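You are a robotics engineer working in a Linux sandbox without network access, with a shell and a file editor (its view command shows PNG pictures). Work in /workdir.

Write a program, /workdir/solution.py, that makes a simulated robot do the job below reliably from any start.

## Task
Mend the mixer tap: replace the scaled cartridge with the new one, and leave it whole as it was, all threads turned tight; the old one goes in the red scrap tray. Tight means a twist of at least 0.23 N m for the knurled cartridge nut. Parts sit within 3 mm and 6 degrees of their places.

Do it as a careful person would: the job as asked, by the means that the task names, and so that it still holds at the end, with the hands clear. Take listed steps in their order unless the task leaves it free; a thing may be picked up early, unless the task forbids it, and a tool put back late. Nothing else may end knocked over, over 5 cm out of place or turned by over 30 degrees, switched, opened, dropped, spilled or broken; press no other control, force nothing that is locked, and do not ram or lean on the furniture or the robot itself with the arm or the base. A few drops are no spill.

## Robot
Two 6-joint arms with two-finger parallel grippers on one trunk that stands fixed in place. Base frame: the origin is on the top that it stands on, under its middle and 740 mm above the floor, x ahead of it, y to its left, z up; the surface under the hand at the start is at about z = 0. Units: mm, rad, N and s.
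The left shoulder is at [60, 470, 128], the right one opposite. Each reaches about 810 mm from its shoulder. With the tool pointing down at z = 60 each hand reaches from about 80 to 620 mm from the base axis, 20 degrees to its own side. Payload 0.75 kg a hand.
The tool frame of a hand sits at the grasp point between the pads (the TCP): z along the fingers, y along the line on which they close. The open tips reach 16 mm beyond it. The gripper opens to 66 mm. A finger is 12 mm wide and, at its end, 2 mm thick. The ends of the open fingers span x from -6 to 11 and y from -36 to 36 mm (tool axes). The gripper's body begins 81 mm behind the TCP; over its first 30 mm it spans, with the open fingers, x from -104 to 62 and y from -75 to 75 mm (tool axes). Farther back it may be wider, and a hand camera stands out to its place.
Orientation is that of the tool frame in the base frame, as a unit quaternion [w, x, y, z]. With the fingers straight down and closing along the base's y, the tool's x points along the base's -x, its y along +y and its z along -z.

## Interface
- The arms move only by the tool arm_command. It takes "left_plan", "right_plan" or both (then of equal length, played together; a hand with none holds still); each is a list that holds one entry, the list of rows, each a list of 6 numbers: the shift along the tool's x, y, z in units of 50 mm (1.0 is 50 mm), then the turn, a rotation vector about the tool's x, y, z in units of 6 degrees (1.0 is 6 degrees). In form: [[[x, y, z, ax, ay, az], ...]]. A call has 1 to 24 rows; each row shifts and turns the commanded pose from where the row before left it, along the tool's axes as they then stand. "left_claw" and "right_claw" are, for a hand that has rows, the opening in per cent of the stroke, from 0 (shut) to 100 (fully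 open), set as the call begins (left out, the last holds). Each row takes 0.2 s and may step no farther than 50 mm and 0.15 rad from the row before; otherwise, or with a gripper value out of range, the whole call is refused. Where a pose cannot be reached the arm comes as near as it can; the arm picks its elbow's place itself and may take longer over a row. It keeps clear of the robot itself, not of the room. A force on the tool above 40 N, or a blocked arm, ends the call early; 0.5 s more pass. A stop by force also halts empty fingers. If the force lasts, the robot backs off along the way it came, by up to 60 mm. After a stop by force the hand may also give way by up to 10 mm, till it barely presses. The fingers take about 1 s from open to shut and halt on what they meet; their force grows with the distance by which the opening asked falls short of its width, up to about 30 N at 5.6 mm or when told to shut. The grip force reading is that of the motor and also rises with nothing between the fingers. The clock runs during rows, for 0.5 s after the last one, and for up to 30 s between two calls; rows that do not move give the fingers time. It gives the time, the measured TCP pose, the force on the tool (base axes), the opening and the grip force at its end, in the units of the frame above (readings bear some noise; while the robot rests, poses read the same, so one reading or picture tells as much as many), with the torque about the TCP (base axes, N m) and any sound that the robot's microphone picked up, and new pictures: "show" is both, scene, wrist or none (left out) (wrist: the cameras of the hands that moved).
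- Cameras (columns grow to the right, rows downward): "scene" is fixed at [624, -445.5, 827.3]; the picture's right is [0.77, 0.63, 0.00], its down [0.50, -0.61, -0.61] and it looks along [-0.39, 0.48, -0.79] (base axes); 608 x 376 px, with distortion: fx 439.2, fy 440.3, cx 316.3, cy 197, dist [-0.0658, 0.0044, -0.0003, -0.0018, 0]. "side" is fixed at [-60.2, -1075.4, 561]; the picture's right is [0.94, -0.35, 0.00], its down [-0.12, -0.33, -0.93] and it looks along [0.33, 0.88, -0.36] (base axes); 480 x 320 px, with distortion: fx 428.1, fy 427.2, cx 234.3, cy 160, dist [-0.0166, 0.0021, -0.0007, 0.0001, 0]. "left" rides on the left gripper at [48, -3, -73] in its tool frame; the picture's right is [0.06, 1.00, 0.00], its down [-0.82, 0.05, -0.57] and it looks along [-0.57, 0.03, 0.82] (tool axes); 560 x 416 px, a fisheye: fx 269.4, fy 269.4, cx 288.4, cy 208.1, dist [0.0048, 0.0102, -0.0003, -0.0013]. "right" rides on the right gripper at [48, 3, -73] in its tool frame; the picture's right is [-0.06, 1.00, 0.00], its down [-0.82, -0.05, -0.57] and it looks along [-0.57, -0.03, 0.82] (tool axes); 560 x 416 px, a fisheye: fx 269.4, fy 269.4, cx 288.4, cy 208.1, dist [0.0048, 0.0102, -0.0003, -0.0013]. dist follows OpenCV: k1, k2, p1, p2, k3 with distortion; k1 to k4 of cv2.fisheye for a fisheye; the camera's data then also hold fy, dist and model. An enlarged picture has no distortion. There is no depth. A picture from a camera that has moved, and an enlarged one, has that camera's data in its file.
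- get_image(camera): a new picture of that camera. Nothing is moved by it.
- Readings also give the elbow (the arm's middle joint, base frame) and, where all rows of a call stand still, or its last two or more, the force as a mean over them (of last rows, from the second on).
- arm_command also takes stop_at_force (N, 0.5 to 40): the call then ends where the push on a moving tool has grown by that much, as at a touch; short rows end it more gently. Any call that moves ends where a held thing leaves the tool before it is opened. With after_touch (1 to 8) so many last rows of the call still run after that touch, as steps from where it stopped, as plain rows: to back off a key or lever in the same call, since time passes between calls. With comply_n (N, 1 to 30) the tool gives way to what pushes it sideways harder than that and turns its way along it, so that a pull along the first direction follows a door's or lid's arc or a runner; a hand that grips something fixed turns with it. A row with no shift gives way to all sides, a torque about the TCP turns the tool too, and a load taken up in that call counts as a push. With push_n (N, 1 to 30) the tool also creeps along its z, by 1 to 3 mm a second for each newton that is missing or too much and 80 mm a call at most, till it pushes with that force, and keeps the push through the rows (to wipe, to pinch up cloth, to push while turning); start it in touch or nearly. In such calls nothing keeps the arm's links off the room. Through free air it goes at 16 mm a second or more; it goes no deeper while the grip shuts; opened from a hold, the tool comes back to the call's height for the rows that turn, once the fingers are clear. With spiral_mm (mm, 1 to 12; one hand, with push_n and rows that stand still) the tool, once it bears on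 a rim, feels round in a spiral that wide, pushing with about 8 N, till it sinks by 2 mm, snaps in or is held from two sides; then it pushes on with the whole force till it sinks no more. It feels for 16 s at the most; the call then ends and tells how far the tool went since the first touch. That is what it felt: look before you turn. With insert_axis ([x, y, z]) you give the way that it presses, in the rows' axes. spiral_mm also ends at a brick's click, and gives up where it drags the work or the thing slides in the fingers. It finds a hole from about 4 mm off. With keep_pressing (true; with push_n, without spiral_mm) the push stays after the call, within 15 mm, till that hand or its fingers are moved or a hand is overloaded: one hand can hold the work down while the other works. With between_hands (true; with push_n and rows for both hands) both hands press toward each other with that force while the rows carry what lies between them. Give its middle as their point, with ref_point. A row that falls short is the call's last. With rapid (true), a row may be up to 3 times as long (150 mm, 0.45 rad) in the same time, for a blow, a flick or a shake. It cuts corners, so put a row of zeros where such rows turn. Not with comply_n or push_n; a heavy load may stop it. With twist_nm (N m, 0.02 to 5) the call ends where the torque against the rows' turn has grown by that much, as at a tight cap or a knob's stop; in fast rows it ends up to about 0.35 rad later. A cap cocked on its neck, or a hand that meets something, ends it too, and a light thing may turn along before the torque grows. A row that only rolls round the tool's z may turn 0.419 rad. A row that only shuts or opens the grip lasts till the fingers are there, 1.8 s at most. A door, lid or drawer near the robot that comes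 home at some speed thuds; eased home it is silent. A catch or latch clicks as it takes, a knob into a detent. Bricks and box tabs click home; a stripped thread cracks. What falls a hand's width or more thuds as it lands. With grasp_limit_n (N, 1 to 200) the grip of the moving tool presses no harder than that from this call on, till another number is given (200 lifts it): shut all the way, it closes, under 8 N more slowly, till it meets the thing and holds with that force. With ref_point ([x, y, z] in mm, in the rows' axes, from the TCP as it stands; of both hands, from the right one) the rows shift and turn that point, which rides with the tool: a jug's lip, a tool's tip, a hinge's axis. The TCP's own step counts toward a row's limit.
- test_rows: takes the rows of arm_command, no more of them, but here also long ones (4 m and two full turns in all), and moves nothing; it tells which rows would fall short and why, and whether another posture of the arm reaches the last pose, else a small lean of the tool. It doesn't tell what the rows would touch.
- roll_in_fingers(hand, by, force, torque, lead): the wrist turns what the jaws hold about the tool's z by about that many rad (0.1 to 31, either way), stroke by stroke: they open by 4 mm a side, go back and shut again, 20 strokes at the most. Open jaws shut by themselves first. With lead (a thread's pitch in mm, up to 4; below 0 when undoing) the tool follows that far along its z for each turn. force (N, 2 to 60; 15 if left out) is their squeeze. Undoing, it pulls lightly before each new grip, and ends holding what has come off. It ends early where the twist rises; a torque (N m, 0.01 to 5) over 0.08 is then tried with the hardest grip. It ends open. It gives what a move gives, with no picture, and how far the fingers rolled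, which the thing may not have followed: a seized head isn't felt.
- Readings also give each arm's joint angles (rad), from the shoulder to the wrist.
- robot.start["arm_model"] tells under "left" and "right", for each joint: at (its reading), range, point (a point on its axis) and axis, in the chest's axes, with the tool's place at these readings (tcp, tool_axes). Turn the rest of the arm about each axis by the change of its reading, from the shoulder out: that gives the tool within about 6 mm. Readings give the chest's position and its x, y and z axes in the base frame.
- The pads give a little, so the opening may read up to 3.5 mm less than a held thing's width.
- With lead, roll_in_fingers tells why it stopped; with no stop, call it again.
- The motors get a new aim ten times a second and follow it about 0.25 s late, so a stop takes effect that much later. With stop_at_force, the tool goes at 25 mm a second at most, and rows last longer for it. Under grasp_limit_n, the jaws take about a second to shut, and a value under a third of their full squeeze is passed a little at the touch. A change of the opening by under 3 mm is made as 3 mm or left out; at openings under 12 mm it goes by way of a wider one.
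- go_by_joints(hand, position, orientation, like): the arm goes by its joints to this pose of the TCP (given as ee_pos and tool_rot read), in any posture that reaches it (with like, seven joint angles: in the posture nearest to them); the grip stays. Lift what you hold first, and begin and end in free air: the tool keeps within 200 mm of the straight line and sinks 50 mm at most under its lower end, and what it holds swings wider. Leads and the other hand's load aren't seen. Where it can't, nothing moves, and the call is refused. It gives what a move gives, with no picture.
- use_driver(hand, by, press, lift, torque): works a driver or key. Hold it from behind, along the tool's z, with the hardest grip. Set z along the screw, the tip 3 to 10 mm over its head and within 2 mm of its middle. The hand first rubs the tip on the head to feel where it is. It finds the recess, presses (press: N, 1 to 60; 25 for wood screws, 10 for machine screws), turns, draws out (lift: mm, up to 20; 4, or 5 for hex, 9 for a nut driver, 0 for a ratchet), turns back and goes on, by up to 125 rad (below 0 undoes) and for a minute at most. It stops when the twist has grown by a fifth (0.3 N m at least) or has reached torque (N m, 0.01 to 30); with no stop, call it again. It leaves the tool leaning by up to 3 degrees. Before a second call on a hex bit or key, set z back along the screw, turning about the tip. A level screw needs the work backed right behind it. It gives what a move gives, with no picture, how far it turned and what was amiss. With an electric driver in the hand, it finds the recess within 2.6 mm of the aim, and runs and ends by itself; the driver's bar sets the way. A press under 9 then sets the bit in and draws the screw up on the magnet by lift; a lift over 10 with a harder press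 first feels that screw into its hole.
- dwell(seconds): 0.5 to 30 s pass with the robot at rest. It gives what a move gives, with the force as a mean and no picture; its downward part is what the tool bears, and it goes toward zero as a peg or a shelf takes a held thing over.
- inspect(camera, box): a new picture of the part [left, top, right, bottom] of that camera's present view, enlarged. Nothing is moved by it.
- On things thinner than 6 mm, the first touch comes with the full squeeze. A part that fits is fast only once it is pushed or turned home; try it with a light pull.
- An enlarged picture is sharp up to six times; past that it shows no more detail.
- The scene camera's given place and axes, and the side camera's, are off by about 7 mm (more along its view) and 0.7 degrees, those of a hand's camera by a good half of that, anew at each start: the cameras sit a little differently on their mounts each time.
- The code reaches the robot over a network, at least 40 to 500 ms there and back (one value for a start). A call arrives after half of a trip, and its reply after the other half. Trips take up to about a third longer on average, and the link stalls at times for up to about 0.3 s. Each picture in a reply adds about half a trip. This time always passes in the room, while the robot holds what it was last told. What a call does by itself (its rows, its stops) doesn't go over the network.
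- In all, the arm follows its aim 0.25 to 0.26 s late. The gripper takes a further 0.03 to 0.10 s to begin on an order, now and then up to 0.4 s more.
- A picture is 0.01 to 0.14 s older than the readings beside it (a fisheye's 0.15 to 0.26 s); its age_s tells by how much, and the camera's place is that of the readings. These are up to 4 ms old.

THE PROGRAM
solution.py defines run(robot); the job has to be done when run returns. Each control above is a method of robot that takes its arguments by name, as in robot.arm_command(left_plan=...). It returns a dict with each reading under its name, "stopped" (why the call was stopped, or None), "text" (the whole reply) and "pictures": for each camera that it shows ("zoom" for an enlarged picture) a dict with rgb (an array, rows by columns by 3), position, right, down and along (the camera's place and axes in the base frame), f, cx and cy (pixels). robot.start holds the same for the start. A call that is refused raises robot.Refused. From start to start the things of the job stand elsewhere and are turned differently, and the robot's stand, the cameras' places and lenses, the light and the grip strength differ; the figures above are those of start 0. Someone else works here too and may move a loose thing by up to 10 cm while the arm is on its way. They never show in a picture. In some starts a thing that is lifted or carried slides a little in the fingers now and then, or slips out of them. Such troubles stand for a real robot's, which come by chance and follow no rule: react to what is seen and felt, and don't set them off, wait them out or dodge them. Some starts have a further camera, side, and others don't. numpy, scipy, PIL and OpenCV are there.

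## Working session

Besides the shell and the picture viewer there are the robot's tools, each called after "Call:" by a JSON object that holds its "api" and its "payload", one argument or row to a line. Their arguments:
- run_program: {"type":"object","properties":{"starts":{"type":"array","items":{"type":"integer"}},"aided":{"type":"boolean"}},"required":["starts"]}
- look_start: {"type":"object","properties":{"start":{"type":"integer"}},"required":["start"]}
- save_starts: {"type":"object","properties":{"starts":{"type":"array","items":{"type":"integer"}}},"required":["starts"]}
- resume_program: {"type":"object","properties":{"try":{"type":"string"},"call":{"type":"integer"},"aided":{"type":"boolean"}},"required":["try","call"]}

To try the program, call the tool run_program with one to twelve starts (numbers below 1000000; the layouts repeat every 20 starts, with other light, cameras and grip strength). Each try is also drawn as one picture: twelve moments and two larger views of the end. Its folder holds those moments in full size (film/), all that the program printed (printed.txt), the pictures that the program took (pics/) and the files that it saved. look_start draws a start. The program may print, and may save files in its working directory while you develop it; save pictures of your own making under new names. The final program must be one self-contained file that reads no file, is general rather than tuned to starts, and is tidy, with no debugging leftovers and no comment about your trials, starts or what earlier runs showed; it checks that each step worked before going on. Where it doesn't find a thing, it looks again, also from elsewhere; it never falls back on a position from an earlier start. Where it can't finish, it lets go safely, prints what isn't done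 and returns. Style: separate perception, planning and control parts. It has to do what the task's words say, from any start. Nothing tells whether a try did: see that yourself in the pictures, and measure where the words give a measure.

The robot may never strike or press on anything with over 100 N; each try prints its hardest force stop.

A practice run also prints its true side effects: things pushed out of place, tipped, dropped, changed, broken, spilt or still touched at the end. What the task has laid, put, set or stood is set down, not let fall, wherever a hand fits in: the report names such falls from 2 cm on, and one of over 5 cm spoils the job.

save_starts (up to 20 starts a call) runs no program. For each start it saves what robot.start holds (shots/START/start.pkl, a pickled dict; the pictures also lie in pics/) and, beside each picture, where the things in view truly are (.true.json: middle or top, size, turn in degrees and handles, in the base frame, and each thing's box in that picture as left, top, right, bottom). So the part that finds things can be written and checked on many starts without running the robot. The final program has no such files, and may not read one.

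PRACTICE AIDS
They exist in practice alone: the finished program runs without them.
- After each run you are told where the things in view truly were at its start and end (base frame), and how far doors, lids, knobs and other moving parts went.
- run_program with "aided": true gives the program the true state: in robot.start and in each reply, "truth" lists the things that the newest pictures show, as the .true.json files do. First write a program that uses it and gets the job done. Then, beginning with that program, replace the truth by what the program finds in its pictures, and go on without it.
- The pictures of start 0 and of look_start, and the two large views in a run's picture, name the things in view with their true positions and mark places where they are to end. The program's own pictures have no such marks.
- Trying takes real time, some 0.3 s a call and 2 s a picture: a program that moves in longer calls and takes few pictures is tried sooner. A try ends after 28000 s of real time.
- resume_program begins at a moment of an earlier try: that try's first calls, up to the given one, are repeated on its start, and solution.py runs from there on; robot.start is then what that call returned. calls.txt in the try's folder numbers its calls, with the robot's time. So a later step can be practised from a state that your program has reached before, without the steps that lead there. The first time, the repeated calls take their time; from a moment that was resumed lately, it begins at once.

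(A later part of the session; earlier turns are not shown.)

View /workdir/v/a.png

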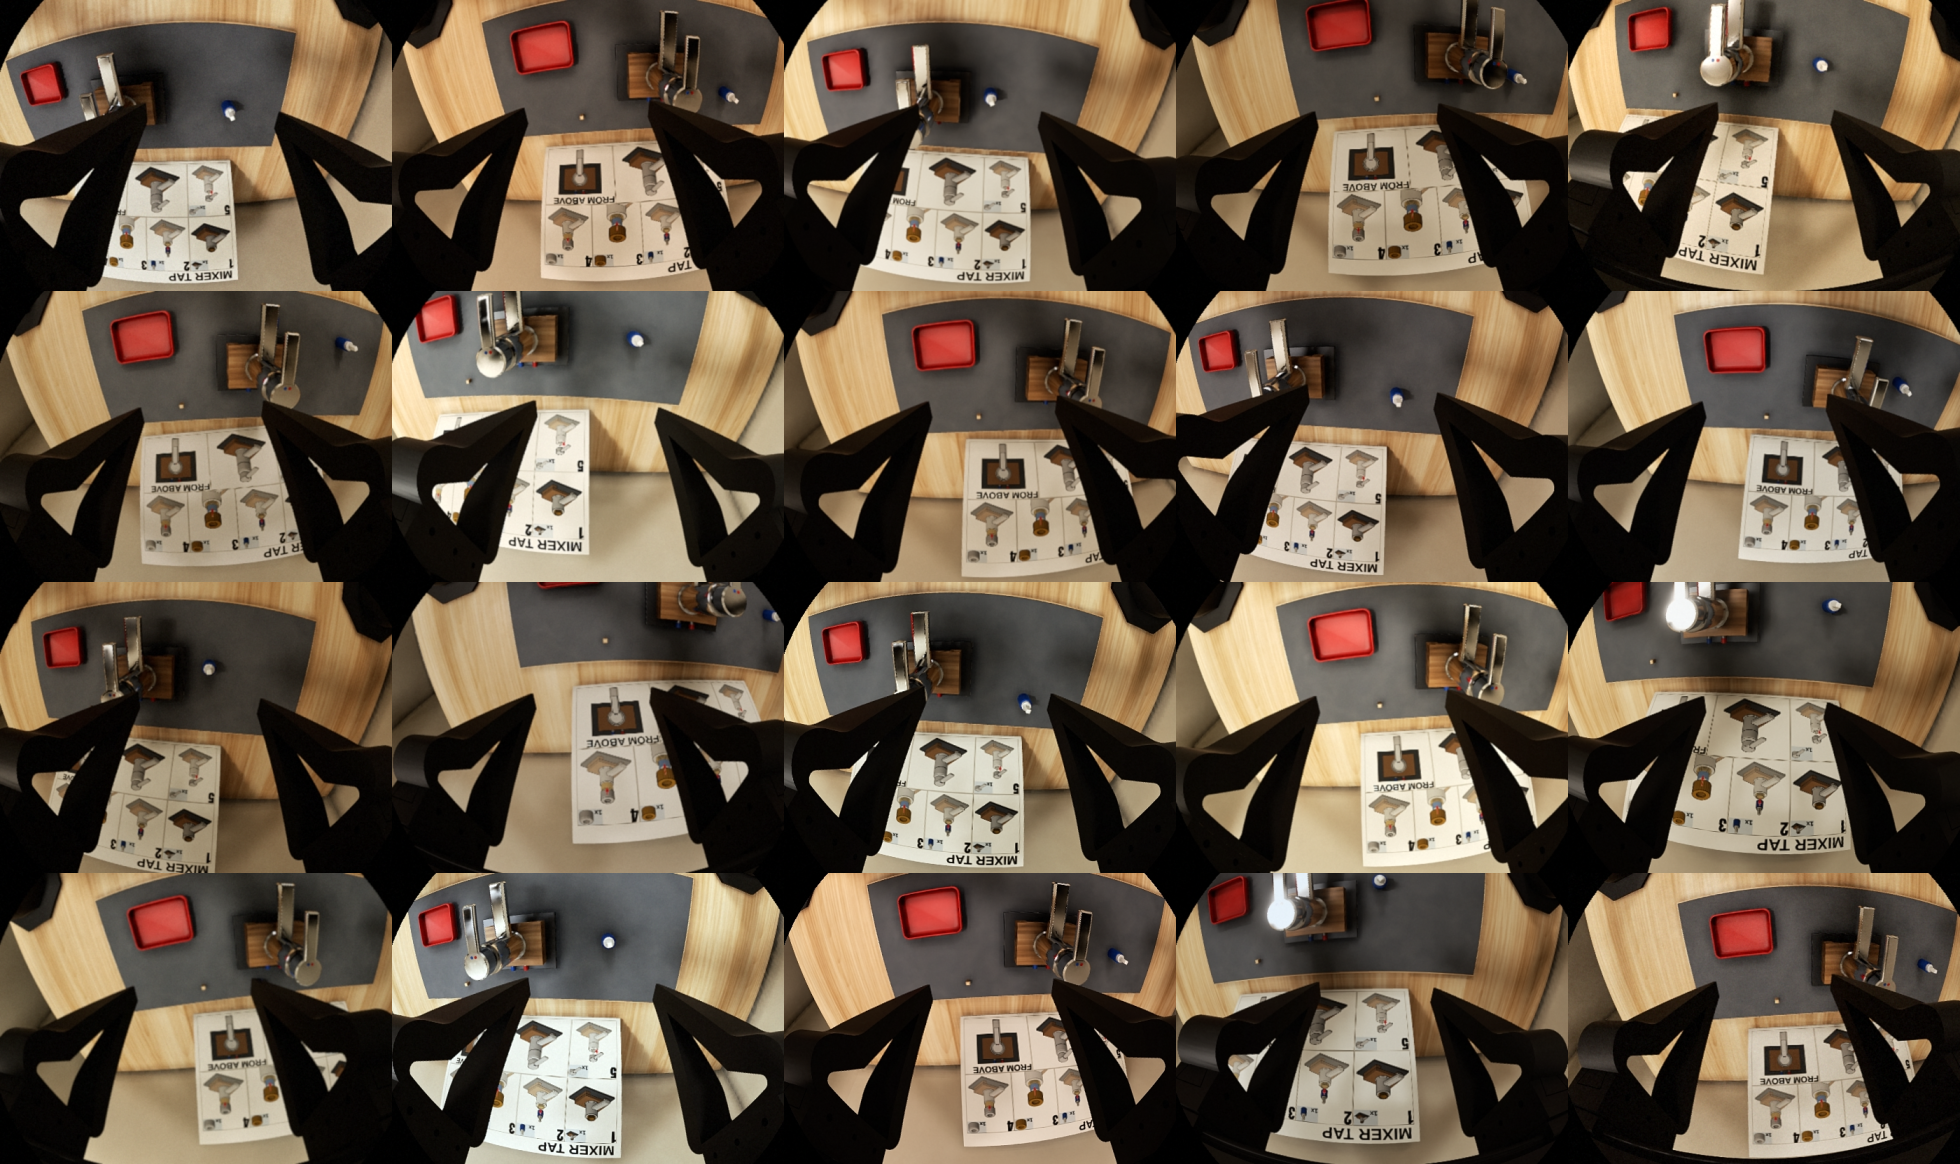

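```bash
mkdir -p /workdir/dev; cd /workdir/dev; cat > xbase.py <<'EOF'
import numpy as np, cv2, pickle
from scipy.spatial.transform import Rotation as Rot
np.set_printoptions(precision=2,suppress=True,linewidth=200)
DOWN=np.diag([-1.,1.,-1.])
def pose(R=np.eye(3),p=(0,0,0)):
    T=np.eye(4);T[:3,:3]=R;T[:3,3]=p;return T
def rv(v): return Rot.from_rotvec(v).as_matrix()
def down(p,yaw=0,pitch=0): return pose(rv([0,0,np.radians(yaw)])@DOWN@rv([0,np.radians(pitch),0]),p)
def rpose(r,h):
    w,x,y,z=r[h+'_tool_rot']; return pose(Rot.from_quat([x,y,z,w]).as_matrix(),r[h+'_ee_pos'])
class X:
    def __init__(s,robot):
        s.robot=robot; s.last=robot.start; s.log=[('start',{},dict(robot.start))]
    def call(s,name,tag='',**k):
        r=getattr(s.robot,name)(**k)
        if 'clock' in r and 'left_ee_pos' in r: s.last=r
        rr=dict(r); rr['state']={a:b for a,b in s.last.items() if a not in('pictures','text','truth')}
        s.log.append((name+':'+tag,k,rr)); return r
    def T(s,h): return rpose(s.last,h)
    def rows(s,h,dp,dR,step=25,astep=.12,n=None):
        R=s.T(h)[:3,:3]; w=Rot.from_matrix(dR).as_rotvec()
        n=n or int(max(1,np.ceil(np.linalg.norm(dp)/step),np.ceil(np.linalg.norm(w)/astep)))
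        rows=[]
        for i in range(n):
            rows.append(list(R.T@dp/n/50)+list(R.T@w/n/np.radians(6))); R=rv(w/n)@R
        return [[float(v) for v in r] for r in rows]
    def shift(s,h,dp,dR=np.eye(3),claw=None,step=25,n=None,astep=.12,**k):
        rows=s.rows(h,np.array(dp,float),dR,step,astep,n)
        for i in range(0,len(rows),24):
            a={h+'_plan':[rows[i:i+24]]}
            if claw is not None: a[h+'_claw']=claw
            r=s.call('arm_command',**a,**k)
            if r['stopped']: print('stopped',r['stopped']); break
        return r
    def go(s,h,T,it=1,**k):
        for i in range(it):
            C=s.T(h); r=s.shift(h,T[:3,3]-C[:3,3],T[:3,:3]@C[:3,:3].T,**k)
        return r
    def claw(s,h,c,n=6,**k): return s.call('arm_command',**{h+'_plan':[[[0]*6]*n],h+'_claw':c},**k)
    def pic(s,cam,tag=''): return s.call('get_image',tag,camera=cam)['pictures'][cam]
    def zoom(s,cam,box,tag=''): return s.call('inspect',tag,camera=cam,box=[int(b) for b in box])['pictures']['zoom']
    def pr(s,h,tag=''):
        r=s.last; print(tag,r['clock'],r[h+'_ee_pos'],'F',r[h+'_contact_force'],'T',r[h+'_wrist_torque'],'o',r[h+'_opening'],r[h+'_finger_force'],r['stopped'] or '')
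    def save(s): pickle.dump(s.log,open('log.pkl','wb'))
def proj(pic,P):
    R=np.array([pic['right'],pic['down'],pic['along']]); Q=(np.atleast_2d(P)-pic['position'])@R.T
    if pic.get('model')=='fisheye':
        r=np.hypot(Q[:,0],Q[:,1])+1e-9; t=np.arctan2(r,Q[:,2]); k=pic['dist']; d=t*(1+k[0]*t**2+k[1]*t**4+k[2]*t**6+k[3]*t**8)
        xy=Q[:,:2]*(d/r)[:,None]
    else:
        xy=Q[:,:2]/Q[:,2:]
        if 'dist' in pic:
            k=pic['dist']; r2=(xy**2).sum(1,keepdims=True); xy=xy*(1+k[0]*r2+k[1]*r2**2)
    return xy*[pic['f'],pic.get('fy',pic['f'])]+[pic['cx'],pic['cy']]
def truth(r,name): return next((t for t in r['truth'] if t['name']==name),None)
EOF
cat > e1.py <<'EOF'
def run(robot):
    x=X(robot); tap=np.array(truth(robot.start,'cartridge cover')['centre']); tap[2]=0
    try:
        x.go('left',down([250,330,290]))
        h='right'
        for yaw,pitch,off in [(0,0,[0,0,230]),(0,0,[60,0,230]),(0,0,[0,0,195]),(45,0,[0,0,230]),(90,0,[0,0,230]),(90,0,[0,0,195]),(90,-35,[0,-60,200]),(90,-50,[0,-80,140]),(45,-45,[-60,-80,140]),(0,0,[0,-100,230]),(-45,0,[0,0,230]),(-90,0,[0,0,230]),(0,0,[80,-150,100]),(0,0,[-60,-200,100])]:
            x.go(h,down(tap+off,yaw,pitch),it=2); x.pr(h)
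            p=x.pic(h,'f')
            c=proj(p,tap+[0,0,90])[0]; d=np.linalg.norm(tap+[0,0,90]-p['position']); w=min(130,269*80/d)
            c=np.clip(c,w,[560-w,416-w])
            x.zoom(h,[c[0]-w,c[1]-w,c[0]+w,c[1]+w],'z')
        x.go(h,down(tap+[0,-250,200],0,0),it=2)
        for c in [100,70,40,15,0]:
            x.claw(h,c); x.pr(h); x.pic(h,'finger'); x.zoom(h,[190,100,390,300],'fingerz')
    finally: x.save()
EOF
cat xbase.py e1.py > ../solution.py
```

```text
(no output)
```

Call:
{"api": "run_program", "payload": {
  "starts": [16],
  "aided": true
}}

```text
start 16: the program ran to its end; ended at 67 s after 74 calls; force stops 0; side effects: none; picture: runs/004_start16/film.png
truly, at the start (base frame, mm): new cartridge middle [317.0, 202.0, 38.0], turned -78.0 degrees; cartridge cover middle [320.0, 30.0, 124.0], turned -90.0 degrees; mixer lever middle [291.0, 30.0, 156.0], turned -90.0 degrees; mixer scrap top [255.0, -175.0, 13.0], turned -90.0 degrees; basin mixer tap middle [292.0, 30.0, 63.0], turned -90.0 degrees; red scrap tray middle [255.0, -175.0, 20.0], turned -90.0 degrees; grey work board middle [310.0, 30.0, 11.0], turned -90.0 degrees; tap leaflet middle [591.0, 32.0, 133.0], turned -90.0 degrees
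truly, at the end (base frame, mm): new cartridge middle [317.0, 202.0, 38.0], turned -78.0 degrees; cartridge cover middle [320.0, 30.0, 124.0], turned -90.0 degrees; mixer lever middle [291.0, 30.0, 156.0], turned -90.0 degrees; mixer scrap top [255.0, -175.0, 13.0], turned -90.0 degrees; red scrap tray middle [255.0, -175.0, 20.0], turned -90.0 degrees; basin mixer tap middle [292.0, 30.0, 63.0], turned -90.0 degrees; grey work board middle [310.0, 30.0, 11.0], turned -90.0 degrees; tap leaflet middle [591.0, 32.0, 133.0], turned -90.0 degrees
 4.4 [295.8, -26.8, 266.6] F [-1.3, -3.3, 0.4] T [0.38, -0.08, 0.09] o 66.0 0.1 
 7.0 [295.8, -26.0, 265.6] F [-2.3, -2.3, 0.9] T [-0.03, -0.09, -0.1] o 66.0 0.0 
 9.6 [301.4, -16.4, 249.9] F [0.0, -1.2, 2.3] T [-0.25, 0.2, 0.05] o 66.0 0.0 
 12.4 [303.0, -12.3, 241.9] F [-0.1, -0.2, 2.0] T [-0.35, 0.07, -0.06] o 66.0 0.0 
 15.5 [303.7, -9.4, 235.8] F [1.5, 2.7, 0.9] T [-0.23, 0.24, 0.04] o 66.0 0.0 
 18.8 [306.8, 0.0, 221.1] F [-2.0, -4.3, 0.2] T [0.26, -0.05, 0.05] o 66.0 0.0 
 23.2 [319.9, -30.7, 196.7] F [3.0, 3.6, -4.6] T [0.06, 0.03, 0.03] o 66.0 0.0 
 26.2 [320.2, -48.8, 145.2] F [5.1, 5.5, -0.8] T [-0.07, -0.1, 0.03] o 66.0 0.0 
 30.2 [260.2, -51.1, 140.4] F [-2.8, -7.9, -0.6] T [-0.16, -0.09, -0.08] o 66.0 0.1 
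 34.7 [318.9, -66.9, 231.6] F [2.2, 4.4, 3.9] T [-0.01, 0.01, 0.05] o 66.0 0.1 
 38.2 [322.0, -14.3, 228.2] F [-1.6, -3.9, 0.4] T [0.3, -0.15, 0.05] o 66.0 0.0 
 40.9 [320.4, -10.6, 220.3] F [1.5, 1.9, -1.7] T [-0.27, 0.24, 0.06] o 66.0 0.1 
 45.1 [398.7, -120.7, 96.8] F [5.7, 6.0, -4.6] T [-0.12, 0.21, -0.03] o 66.0 0.1 
 48.9 [259.3, -169.7, 102.4] F [4.3, 5.1, 0.4] T [0.06, -0.04, 0.04] o 66.0 0.1 
 54.6 [319.7, -219.3, 203.9] F [-4.9, -2.8, -4.6] T [0.29, -0.13, -0.01] o 66.0 0.0 
 57.5 [320.0, -219.2, 204.3] F [-4.6, -4.4, -4.1] T [0.22, -0.14, -0.06] o 45.9 0.1 
 60.4 [320.2, -219.1, 204.4] F [-0.9, -0.2, 0.0] T [-0.01, 0.1, -0.01] o 26.1 0.0 
 63.2 [320.1, -219.2, 204.6] F [0.4, 0.3, -0.1] T [0.01, 0.13, 0.0] o 9.9 0.0 
 66.2 [320.2, -219.2, 204.6] F [0.3, 0.0, -0.6] T [0.03, 0.11, 0.02] o 0.0 24.6
```

```bash
cd /workdir/dev; cat > mont.py <<'EOF'
import pickle,sys,cv2,numpy as np
def load(run): 
    import glob
    return pickle.load(open(glob.glob(f'/workdir/runs/{int(run):03d}_*/log.pkl')[0],'rb'))
def pics(log,tag=None):
    out=[]
    for i,(n,k,r) in enumerate(log):
        for c,p in r.get('pictures',{}).items():
            if tag is None or n.split(':')[-1] in tag.split(','): out.append((i,n,c,p,r))
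    return out
def mont(ims,cols,w,fn='/workdir/v/a.png',labels=None):
    h=max(int(round(i.shape[0]*w/i.shape[1])) for i in ims); T=[]
    for j,i in enumerate(ims):
        i=cv2.resize(i,(w,int(round(i.shape[0]*w/i.shape[1]))),interpolation=cv2.INTER_AREA if w<i.shape[1] else cv2.INTER_CUBIC); o=np.zeros((h,w,3),np.uint8); o[:i.shape[0]]=i
        if labels: cv2.putText(o,str(labels[j]),(4,16),0,.55,(0,255,0),2)
        T.append(o)
    while len(T)%cols: T.append(T[0]*0)
    cv2.imwrite(fn,np.vstack([np.hstack(T[r:r+cols]) for r in range(0,len(T),cols)])[:,:,::-1])
if __name__=='__main__':
    P=pics(load(sys.argv[1]),sys.argv[2])
    if len(sys.argv)>5: P=eval('P['+sys.argv[5]+']')
    mont([p[3]['rgb'] for p in P],int(sys.argv[3]),int(sys.argv[4]),labels=[f'{p[0]} {p[1].split(":")[-1]}' for p in P])
EOF
python3 mont.py 4 z 5 380; python3 -c "
from mont import *
L=load(4); print(L[2][2]['text'][-700:]); print(L[2][0],L[2][1].keys()); print(L[3][2]['text'][:400])"
```

```text
s: [0.632, -0.386, 0.0, 1.749, 0.003, 1.777, 0.63]
left_elbow: [13.9, 504.0, 427.7]
right_ee_pos: [294.7, -29.1, 268.7]
right_tool_rot: [-0.002, -0.004, 1.0, -0.004]
right_contact_force: [-3.7, -3.7, -1.3]
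right_wrist_torque: [0.36, -0.08, 0.12]
right_opening: 66.0
right_finger_force: 0.1
right_joint angles: [1.08, 0.761, 0.0, 0.23, 0.002, 2.157, 1.073]
right_elbow: [178.0, -249.1, 304.2]
right hand out of reach, approached as far as the arm can: row 3 (row 3: joint 5 at its end (1 is at the shoulder); short by 24.0 mm and 0.0 rad)
right joints allow a turn about the tool's z of: [1.92, -4.014]
chest position: [-0.3, 0.1, 127.8]
chest axes: [[1.0, 0.0, 0.0], [0.0, 1.0, 0.0], [0.0, 0.0, 1.0]]
arm_command: dict_keys(['right_plan'])
clock: 4.4
left_ee_pos: [250.4, 330.0, 290.4]
left_tool_rot: [0.0, 0.001, 1.0, -0.002]
left_contact_force: [5.6, -4.6, 2.5]
left_wrist_torque: [-0.06, -0.31, 0.06]
left_opening: 66.0
left_finger_force: 0.0
left_joint angles: [0.632, -0.386, 0.0, 1.749, 0.003, 1.777, 0.63]
left_elbow: [13.1, 504.1, 427.9]
right_ee_pos: [295.8, -26.8, 266.6]
right_tool_rot: [-0.001, -0.003, 1.0, -0.001]
right_contac
```

View /workdir/v/a.png

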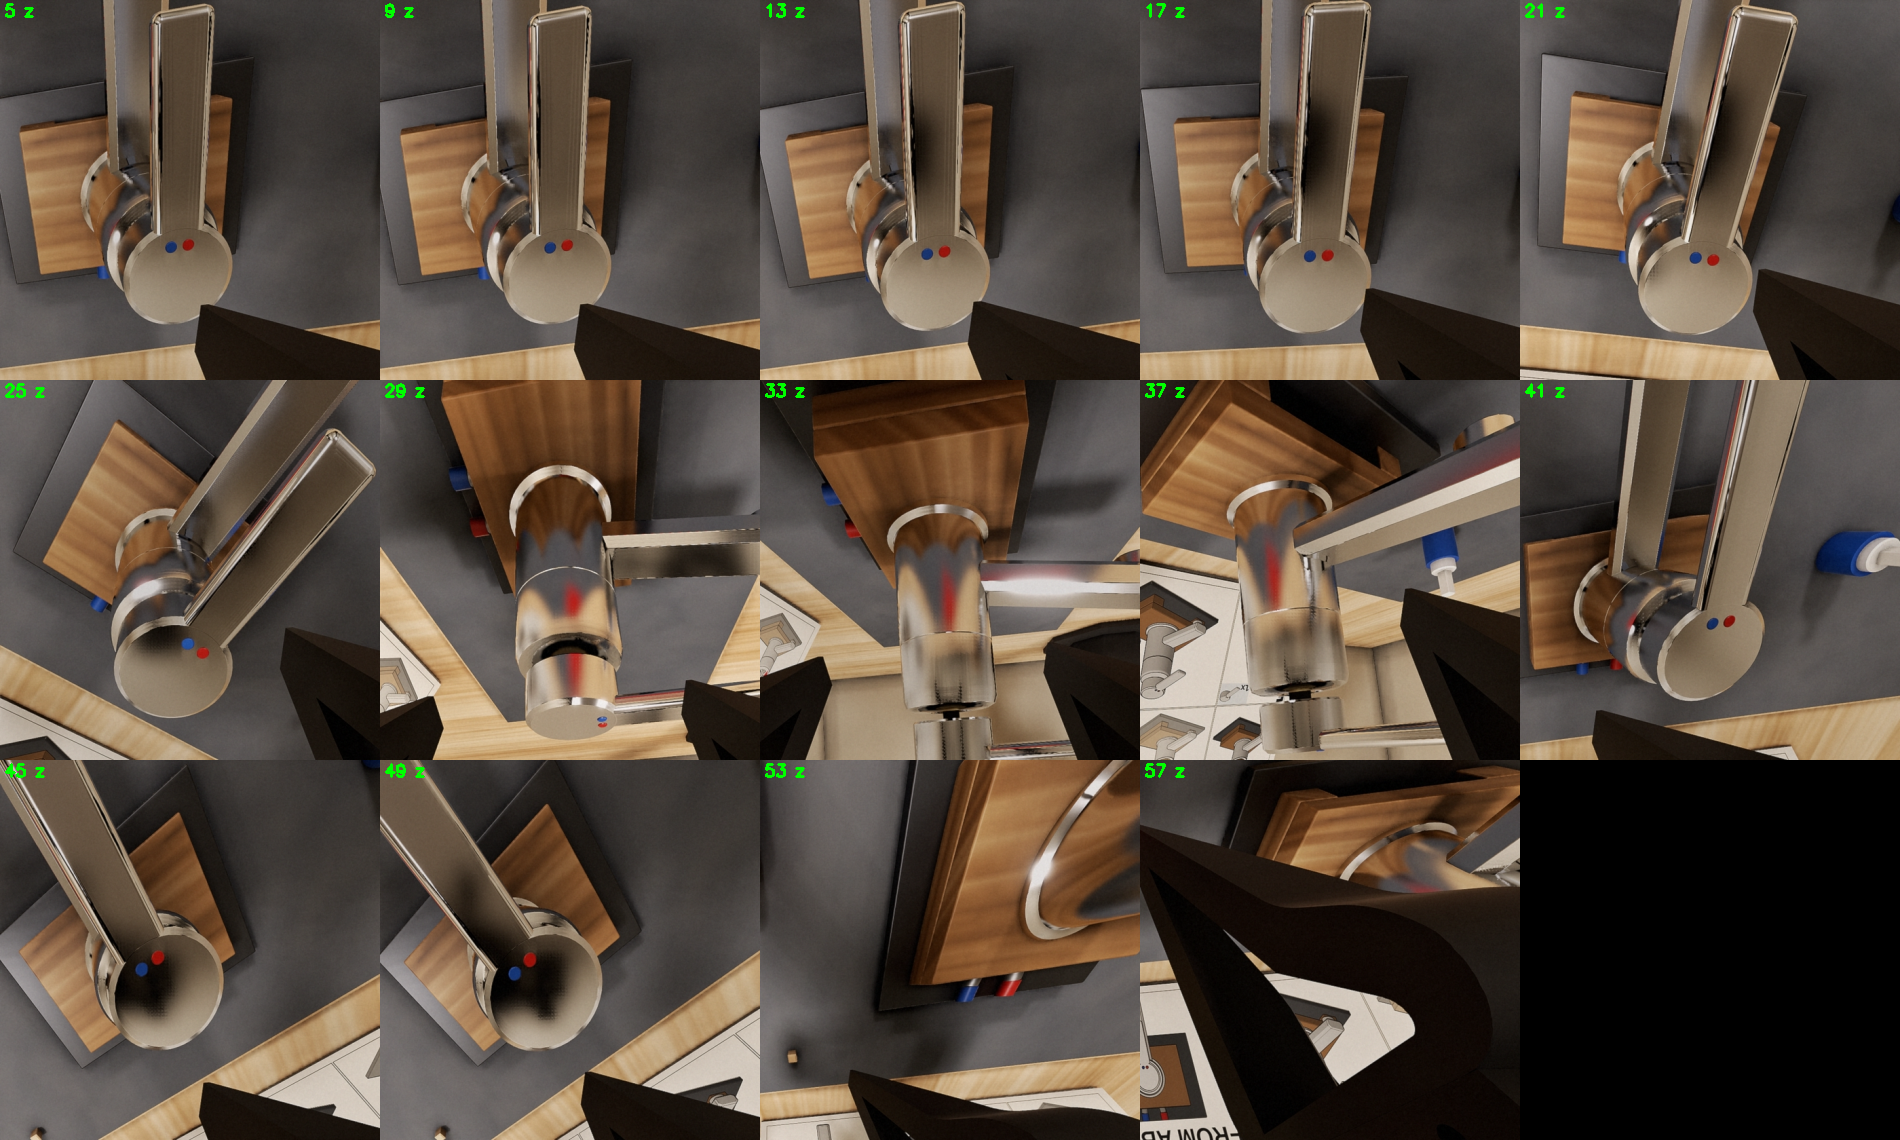

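```bash
cd /workdir/dev; cat > kin.py <<'EOF'
from xbase import *
class Kin:
    def __init__(s,start,h):
        m=start['arm_model'][h]; keep=[i for i,a in enumerate(m['axis']) if np.linalg.norm(a)>.5]
        s.keep=keep; s.at=np.array(m['at'])[keep]; s.rng=np.array(m['range'])[keep]; c=np.array(start['chest position'])
        s.pt=np.array(m['point'])[keep]+c; s.ax=np.array(m['axis'])[keep]; s.ax/=np.linalg.norm(s.ax,axis=1)[:,None]
        s.T0=pose(Rot.from_matrix(np.array(m['tool_axes']).T).as_matrix(),np.array(m['tcp'])+c)
    def fk(s,q):
        T=np.eye(4); A=[];P=[]
        for a,p,d in zip(s.ax,s.pt,np.array(q)-s.at):
            A.append(T[:3,:3]@a);P.append(T[:3,:3]@p+T[:3,3]); R=rv(a*d); T=T@pose(R,p-R@p)
        T=T@s.T0; A=np.array(A); J=np.vstack([np.cross(A,T[:3,3]-np.array(P)).T,A.T]); return T,J
    def ik(s,T,q=None):
        q=np.array(s.at if q is None else q,float)
        for i in range(60):
            C,J=s.fk(q); e=np.r_[T[:3,3]-C[:3,3],200*Rot.from_matrix(T[:3,:3]@C[:3,:3].T).as_rotvec()]; J=J*np.array([1,1,1,200,200,200])[:,None]
            if np.linalg.norm(e)<.02: break
            d=np.linalg.solve(J.T@J+25*np.eye(6),J.T@e); q=np.clip(q+d*min(1,.3/np.abs(d).max()),s.rng[:,0],s.rng[:,1])
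        return q,np.linalg.norm(e)
    def q(s,r,h): return np.array(r[h+'_joint angles'])[s.keep]
if __name__=='__main__':
    from mont import *
    L=load(4); K=Kin(L[0][2],'right')
    for n,k,r in L[1:30]:
        if n.startswith('arm'):
            T,J=K.fk(K.q(r,'right')); M=rpose(r,'right'); print(T[:3,3]-M[:3,3],np.degrees(Rot.from_matrix(T[:3,:3]@M[:3,:3].T).as_rotvec()),K.q(r,'right'))
    for d in [470,490,510,520,538,546,555,563,580,590,610]:
        o=[]
        for tilt in [0,5,10,20,30,45]:
            zs=[z for z in range(20,330,4) if (lambda q,e: e<.1 and q[4]<2.157 and q[2]>.08)(*K.ik(down([60+d*.6,-470+d*.8,z],53.1,-tilt)))]
            o.append(max(zs) if zs else 0)
        print(d,o)
EOF
python3 kin.py
```

```text
[-0.62  0.01  0.17] [ 0.08  0.13 -0.05] [1.07 0.49 0.64 0.   2.02 1.06]
[ 0.28  0.12 -0.12] [ 0.18 -0.01 -0.04] [1.08 0.76 0.23 0.   2.16 1.07]
[-0.68  0.2  -0.54] [-0.06  0.04  0.08] [1.08 0.77 0.22 0.   2.16 1.07]
[-0.31  0.25 -0.1 ] [ 0.05 -0.12  0.01] [1.08 0.78 0.21 0.   2.16 1.07]
[-0.39  0.31 -0.3 ] [ 0.06 -0.08  0.05] [1.08 0.78 0.21 0.   2.16 1.08]
[-0.11 -0.32  0.07] [-0.09 -0.01 -0.07] [1.08 0.79 0.2  0.   2.14 1.08]
[ 0.07 -0.06 -0.36] [-0.08 -0.07 -0.07] [1.08 0.81 0.21 0.   2.12 1.08]
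[-0.31  0.34 -0.53] [ 0.01 -0.03  0.07] [ 1.08  0.82  0.21 -0.    2.12  1.03]
[-0.4   0.17 -0.1 ] [-0.05 -0.14 -0.13] [1.08 0.82 0.21 0.   2.11 0.98]
[-0.37 -0.13 -0.3 ] [ 0.02  0.03 -0.02] [1.08 0.82 0.26 0.   2.08 0.87]
[-0.63  0.05  0.29] [ 0.03 -0.07 -0.03] [1.08 0.82 0.24 0.   2.09 0.81]
[-0.48  0.3  -0.01] [ 0.07 -0.05  0.01] [1.09 0.84 0.23 0.   2.06 0.51]
[0.23 0.09 0.01] [ 0.03 -0.07 -0.14] [ 1.09  0.85  0.23 -0.    2.05  0.35]
[-0.2   0.01  0.23] [ 0.1  -0.1  -0.06] [ 0.9   0.23  1.52  0.45  0.97 -0.86]
[-0.01  0.09  0.76] [ 0.13 -0.11 -0.02] [ 0.89  0.21  1.52  0.45  0.97 -0.85]
470 [304, 328, 328, 328, 328, 328]
490 [280, 304, 328, 328, 328, 328]
510 [252, 280, 304, 328, 328, 328]
520 [236, 264, 292, 328, 328, 328]
538 [204, 236, 268, 320, 328, 328]
546 [188, 224, 252, 312, 328, 328]
555 [168, 204, 240, 300, 328, 328]
563 [148, 188, 224, 288, 328, 328]
580 [100, 152, 192, 264, 324, 328]
590 [64, 124, 172, 244, 308, 328]
610 [0, 52, 120, 208, 280, 328]
```

```bash
cd /workdir/dev; python3 -c "
from mont import *
L=load(4); P=pics(L,'f'); F=pics(L,'finger'); Z=pics(L,'fingerz')
Q=[P[0],P[5],P[6],P[7],P[12],F[0],F[2],F[4]]
mont([p[3]['rgb'] for p in Q],4,480,labels=[p[0] for p in Q])
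mont([np.clip(255*(p[3]['rgb']/255)**.6,0,255).astype(np.uint8) for p in Z[1:]],4,480,fn='/workdir/v/b.png'); print([(p[3]['f'],p[3]['cx'],p[3]['cy']) for p in Z])
"
```

```text
[(679.5, 274.8, 304.7), (679.5, 274.8, 304.7), (679.5, 274.8, 304.7), (679.5, 274.8, 304.7), (679.5, 274.8, 304.7)]
```

View /workdir/v/a.png

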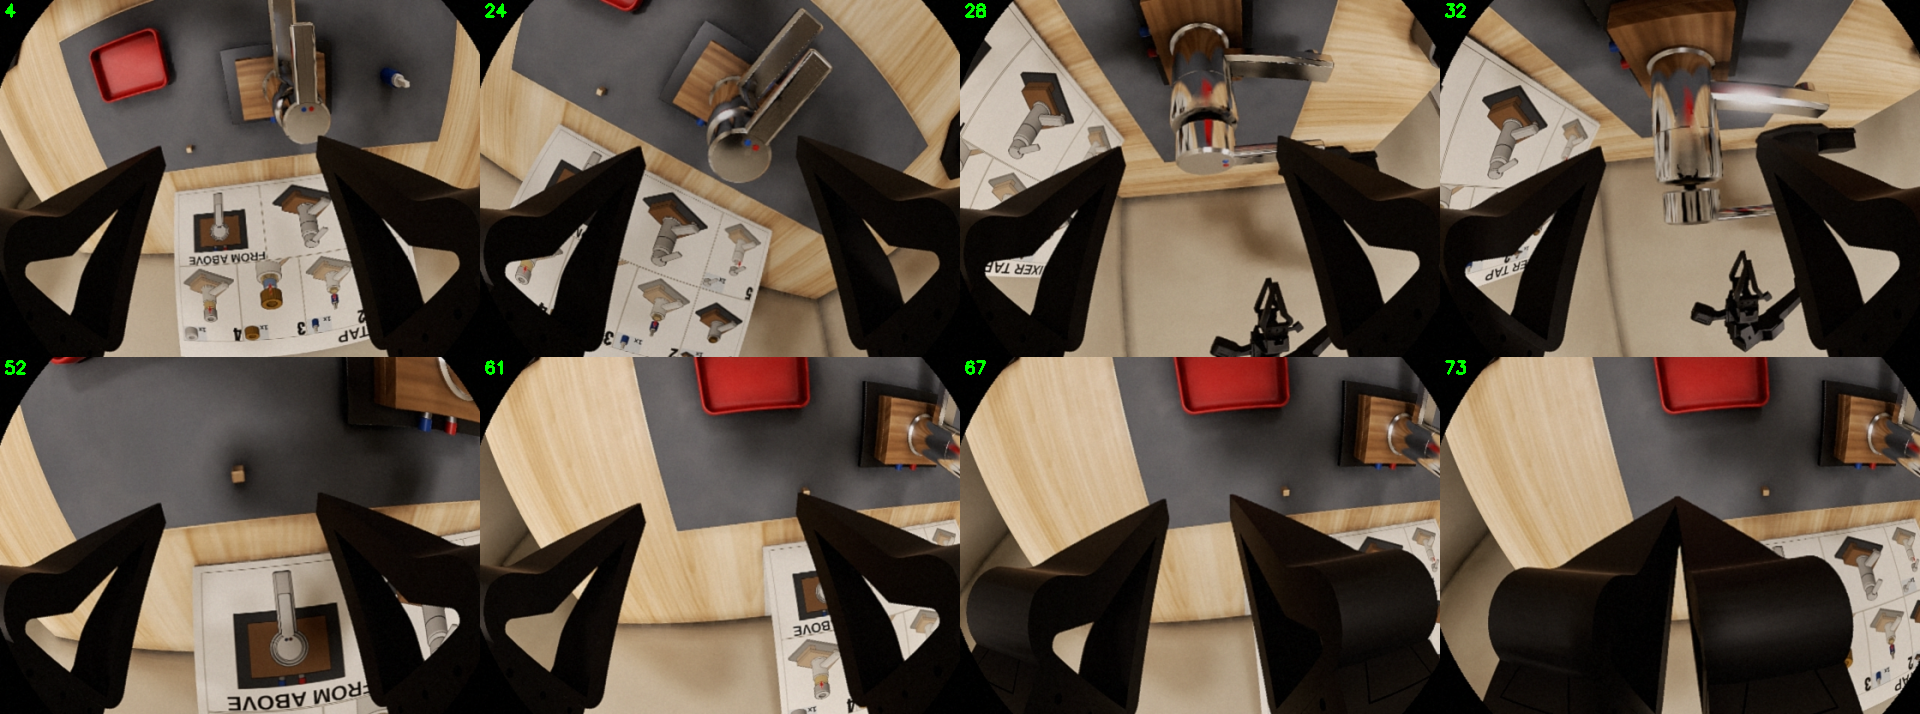

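View /workdir/v/b.png

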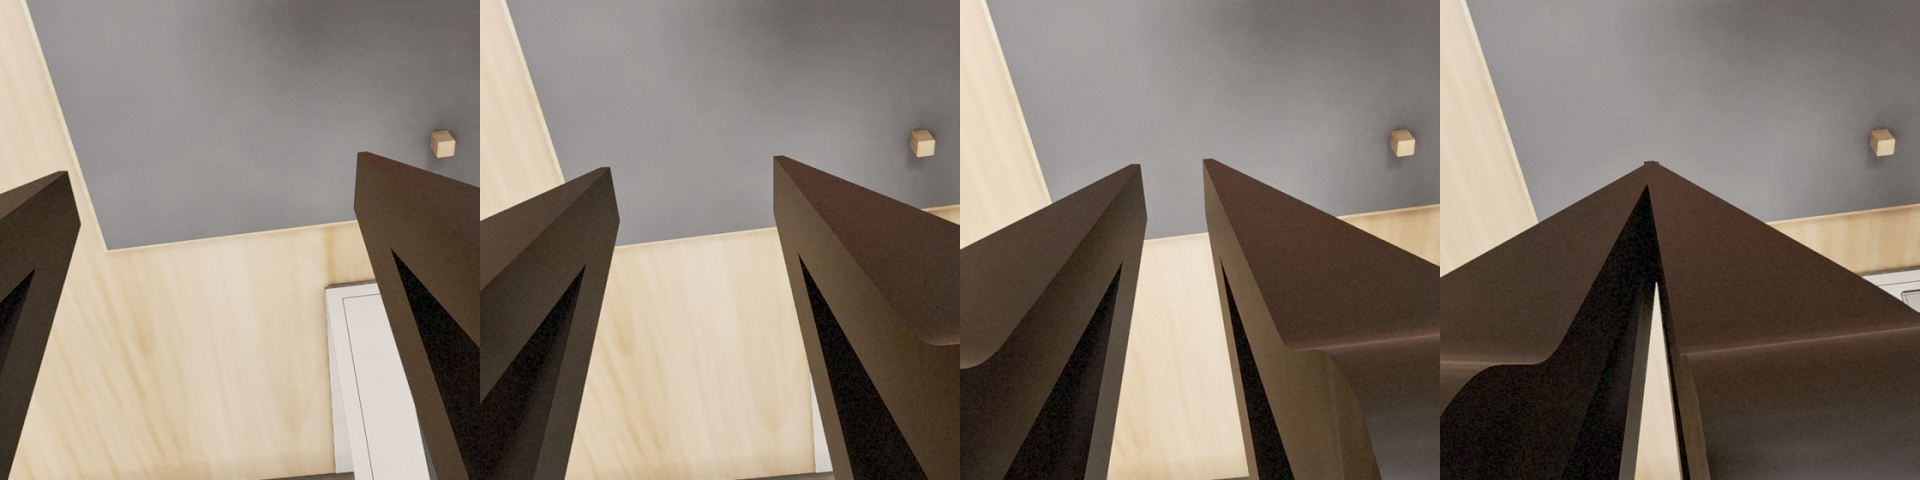

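```bash
cd /workdir/dev; cat >> xbase.py <<'EOF'
def rays(pic,uv):
    xy=(np.atleast_2d(uv)-[pic['cx'],pic['cy']])/[pic['f'],pic.get('fy',pic['f'])]
    if pic.get('model')=='fisheye':
        d=np.hypot(*xy.T)+1e-12; t=d.copy(); k=pic['dist']
        for i in range(8): t=d/(1+k[0]*t**2+k[1]*t**4+k[2]*t**6+k[3]*t**8)
        return np.c_[xy*(np.sin(t)/d)[:,None],np.cos(t)]
    v=np.c_[xy,np.ones(len(xy))]; return v/np.linalg.norm(v,axis=1)[:,None]
def campose(pic): return pose(Rot.from_matrix(np.array([pic['right'],pic['down'],pic['along']]).T).as_matrix(),pic['position'])
EOF
python3 - <<'EOF'
from mont import *
from xbase import *
L=load(4); F=pics(L,'finger')
for i,n,c,p,r in F:
    print(np.linalg.inv(rpose(r['state'],'right'))@campose(p) if i==61 else '',r['state']['right_opening'])
ims=[]
for i,n,c,p,r in [F[0],F[1],F[2]]:
    g=cv2.resize(p['rgb'],None,fx=4,fy=4,interpolation=cv2.INTER_CUBIC); m=(g.max(2)<62).astype(np.uint8)
    m=cv2.morphologyEx(m,cv2.MORPH_CLOSE,np.ones((5,5)))
    cs,_=cv2.findContours(m,cv2.RETR_LIST,cv2.CHAIN_APPROX_NONE); g=np.clip(255*(g/255)**.6,0,255).astype(np.uint8)
    for cc in cs:
        if len(cc)<300: continue
        a=cv2.approxPolyDP(cc,5,True)[:,0]
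        for v in a:
            if v[1]>600: cv2.circle(g,tuple(int(u) for u in v),4,(255,0,0),-1); cv2.putText(g,'%.0f,%.0f'%tuple((v+.5)/4-.5),tuple(int(u) for u in v+5),0,.7,(0,255,0),2)
    ims.append(g[560:])
mont([ims[0],ims[2]],1,1700)
EOF
```

```text
[[ -0.06  -0.82  -0.57  47.71]
 [  1.    -0.05  -0.03   2.68]
 [ -0.    -0.57   0.82 -72.17]
 [  0.     0.     0.     1.  ]] 66.0
 45.9
 26.1
 9.9
 0.0
```

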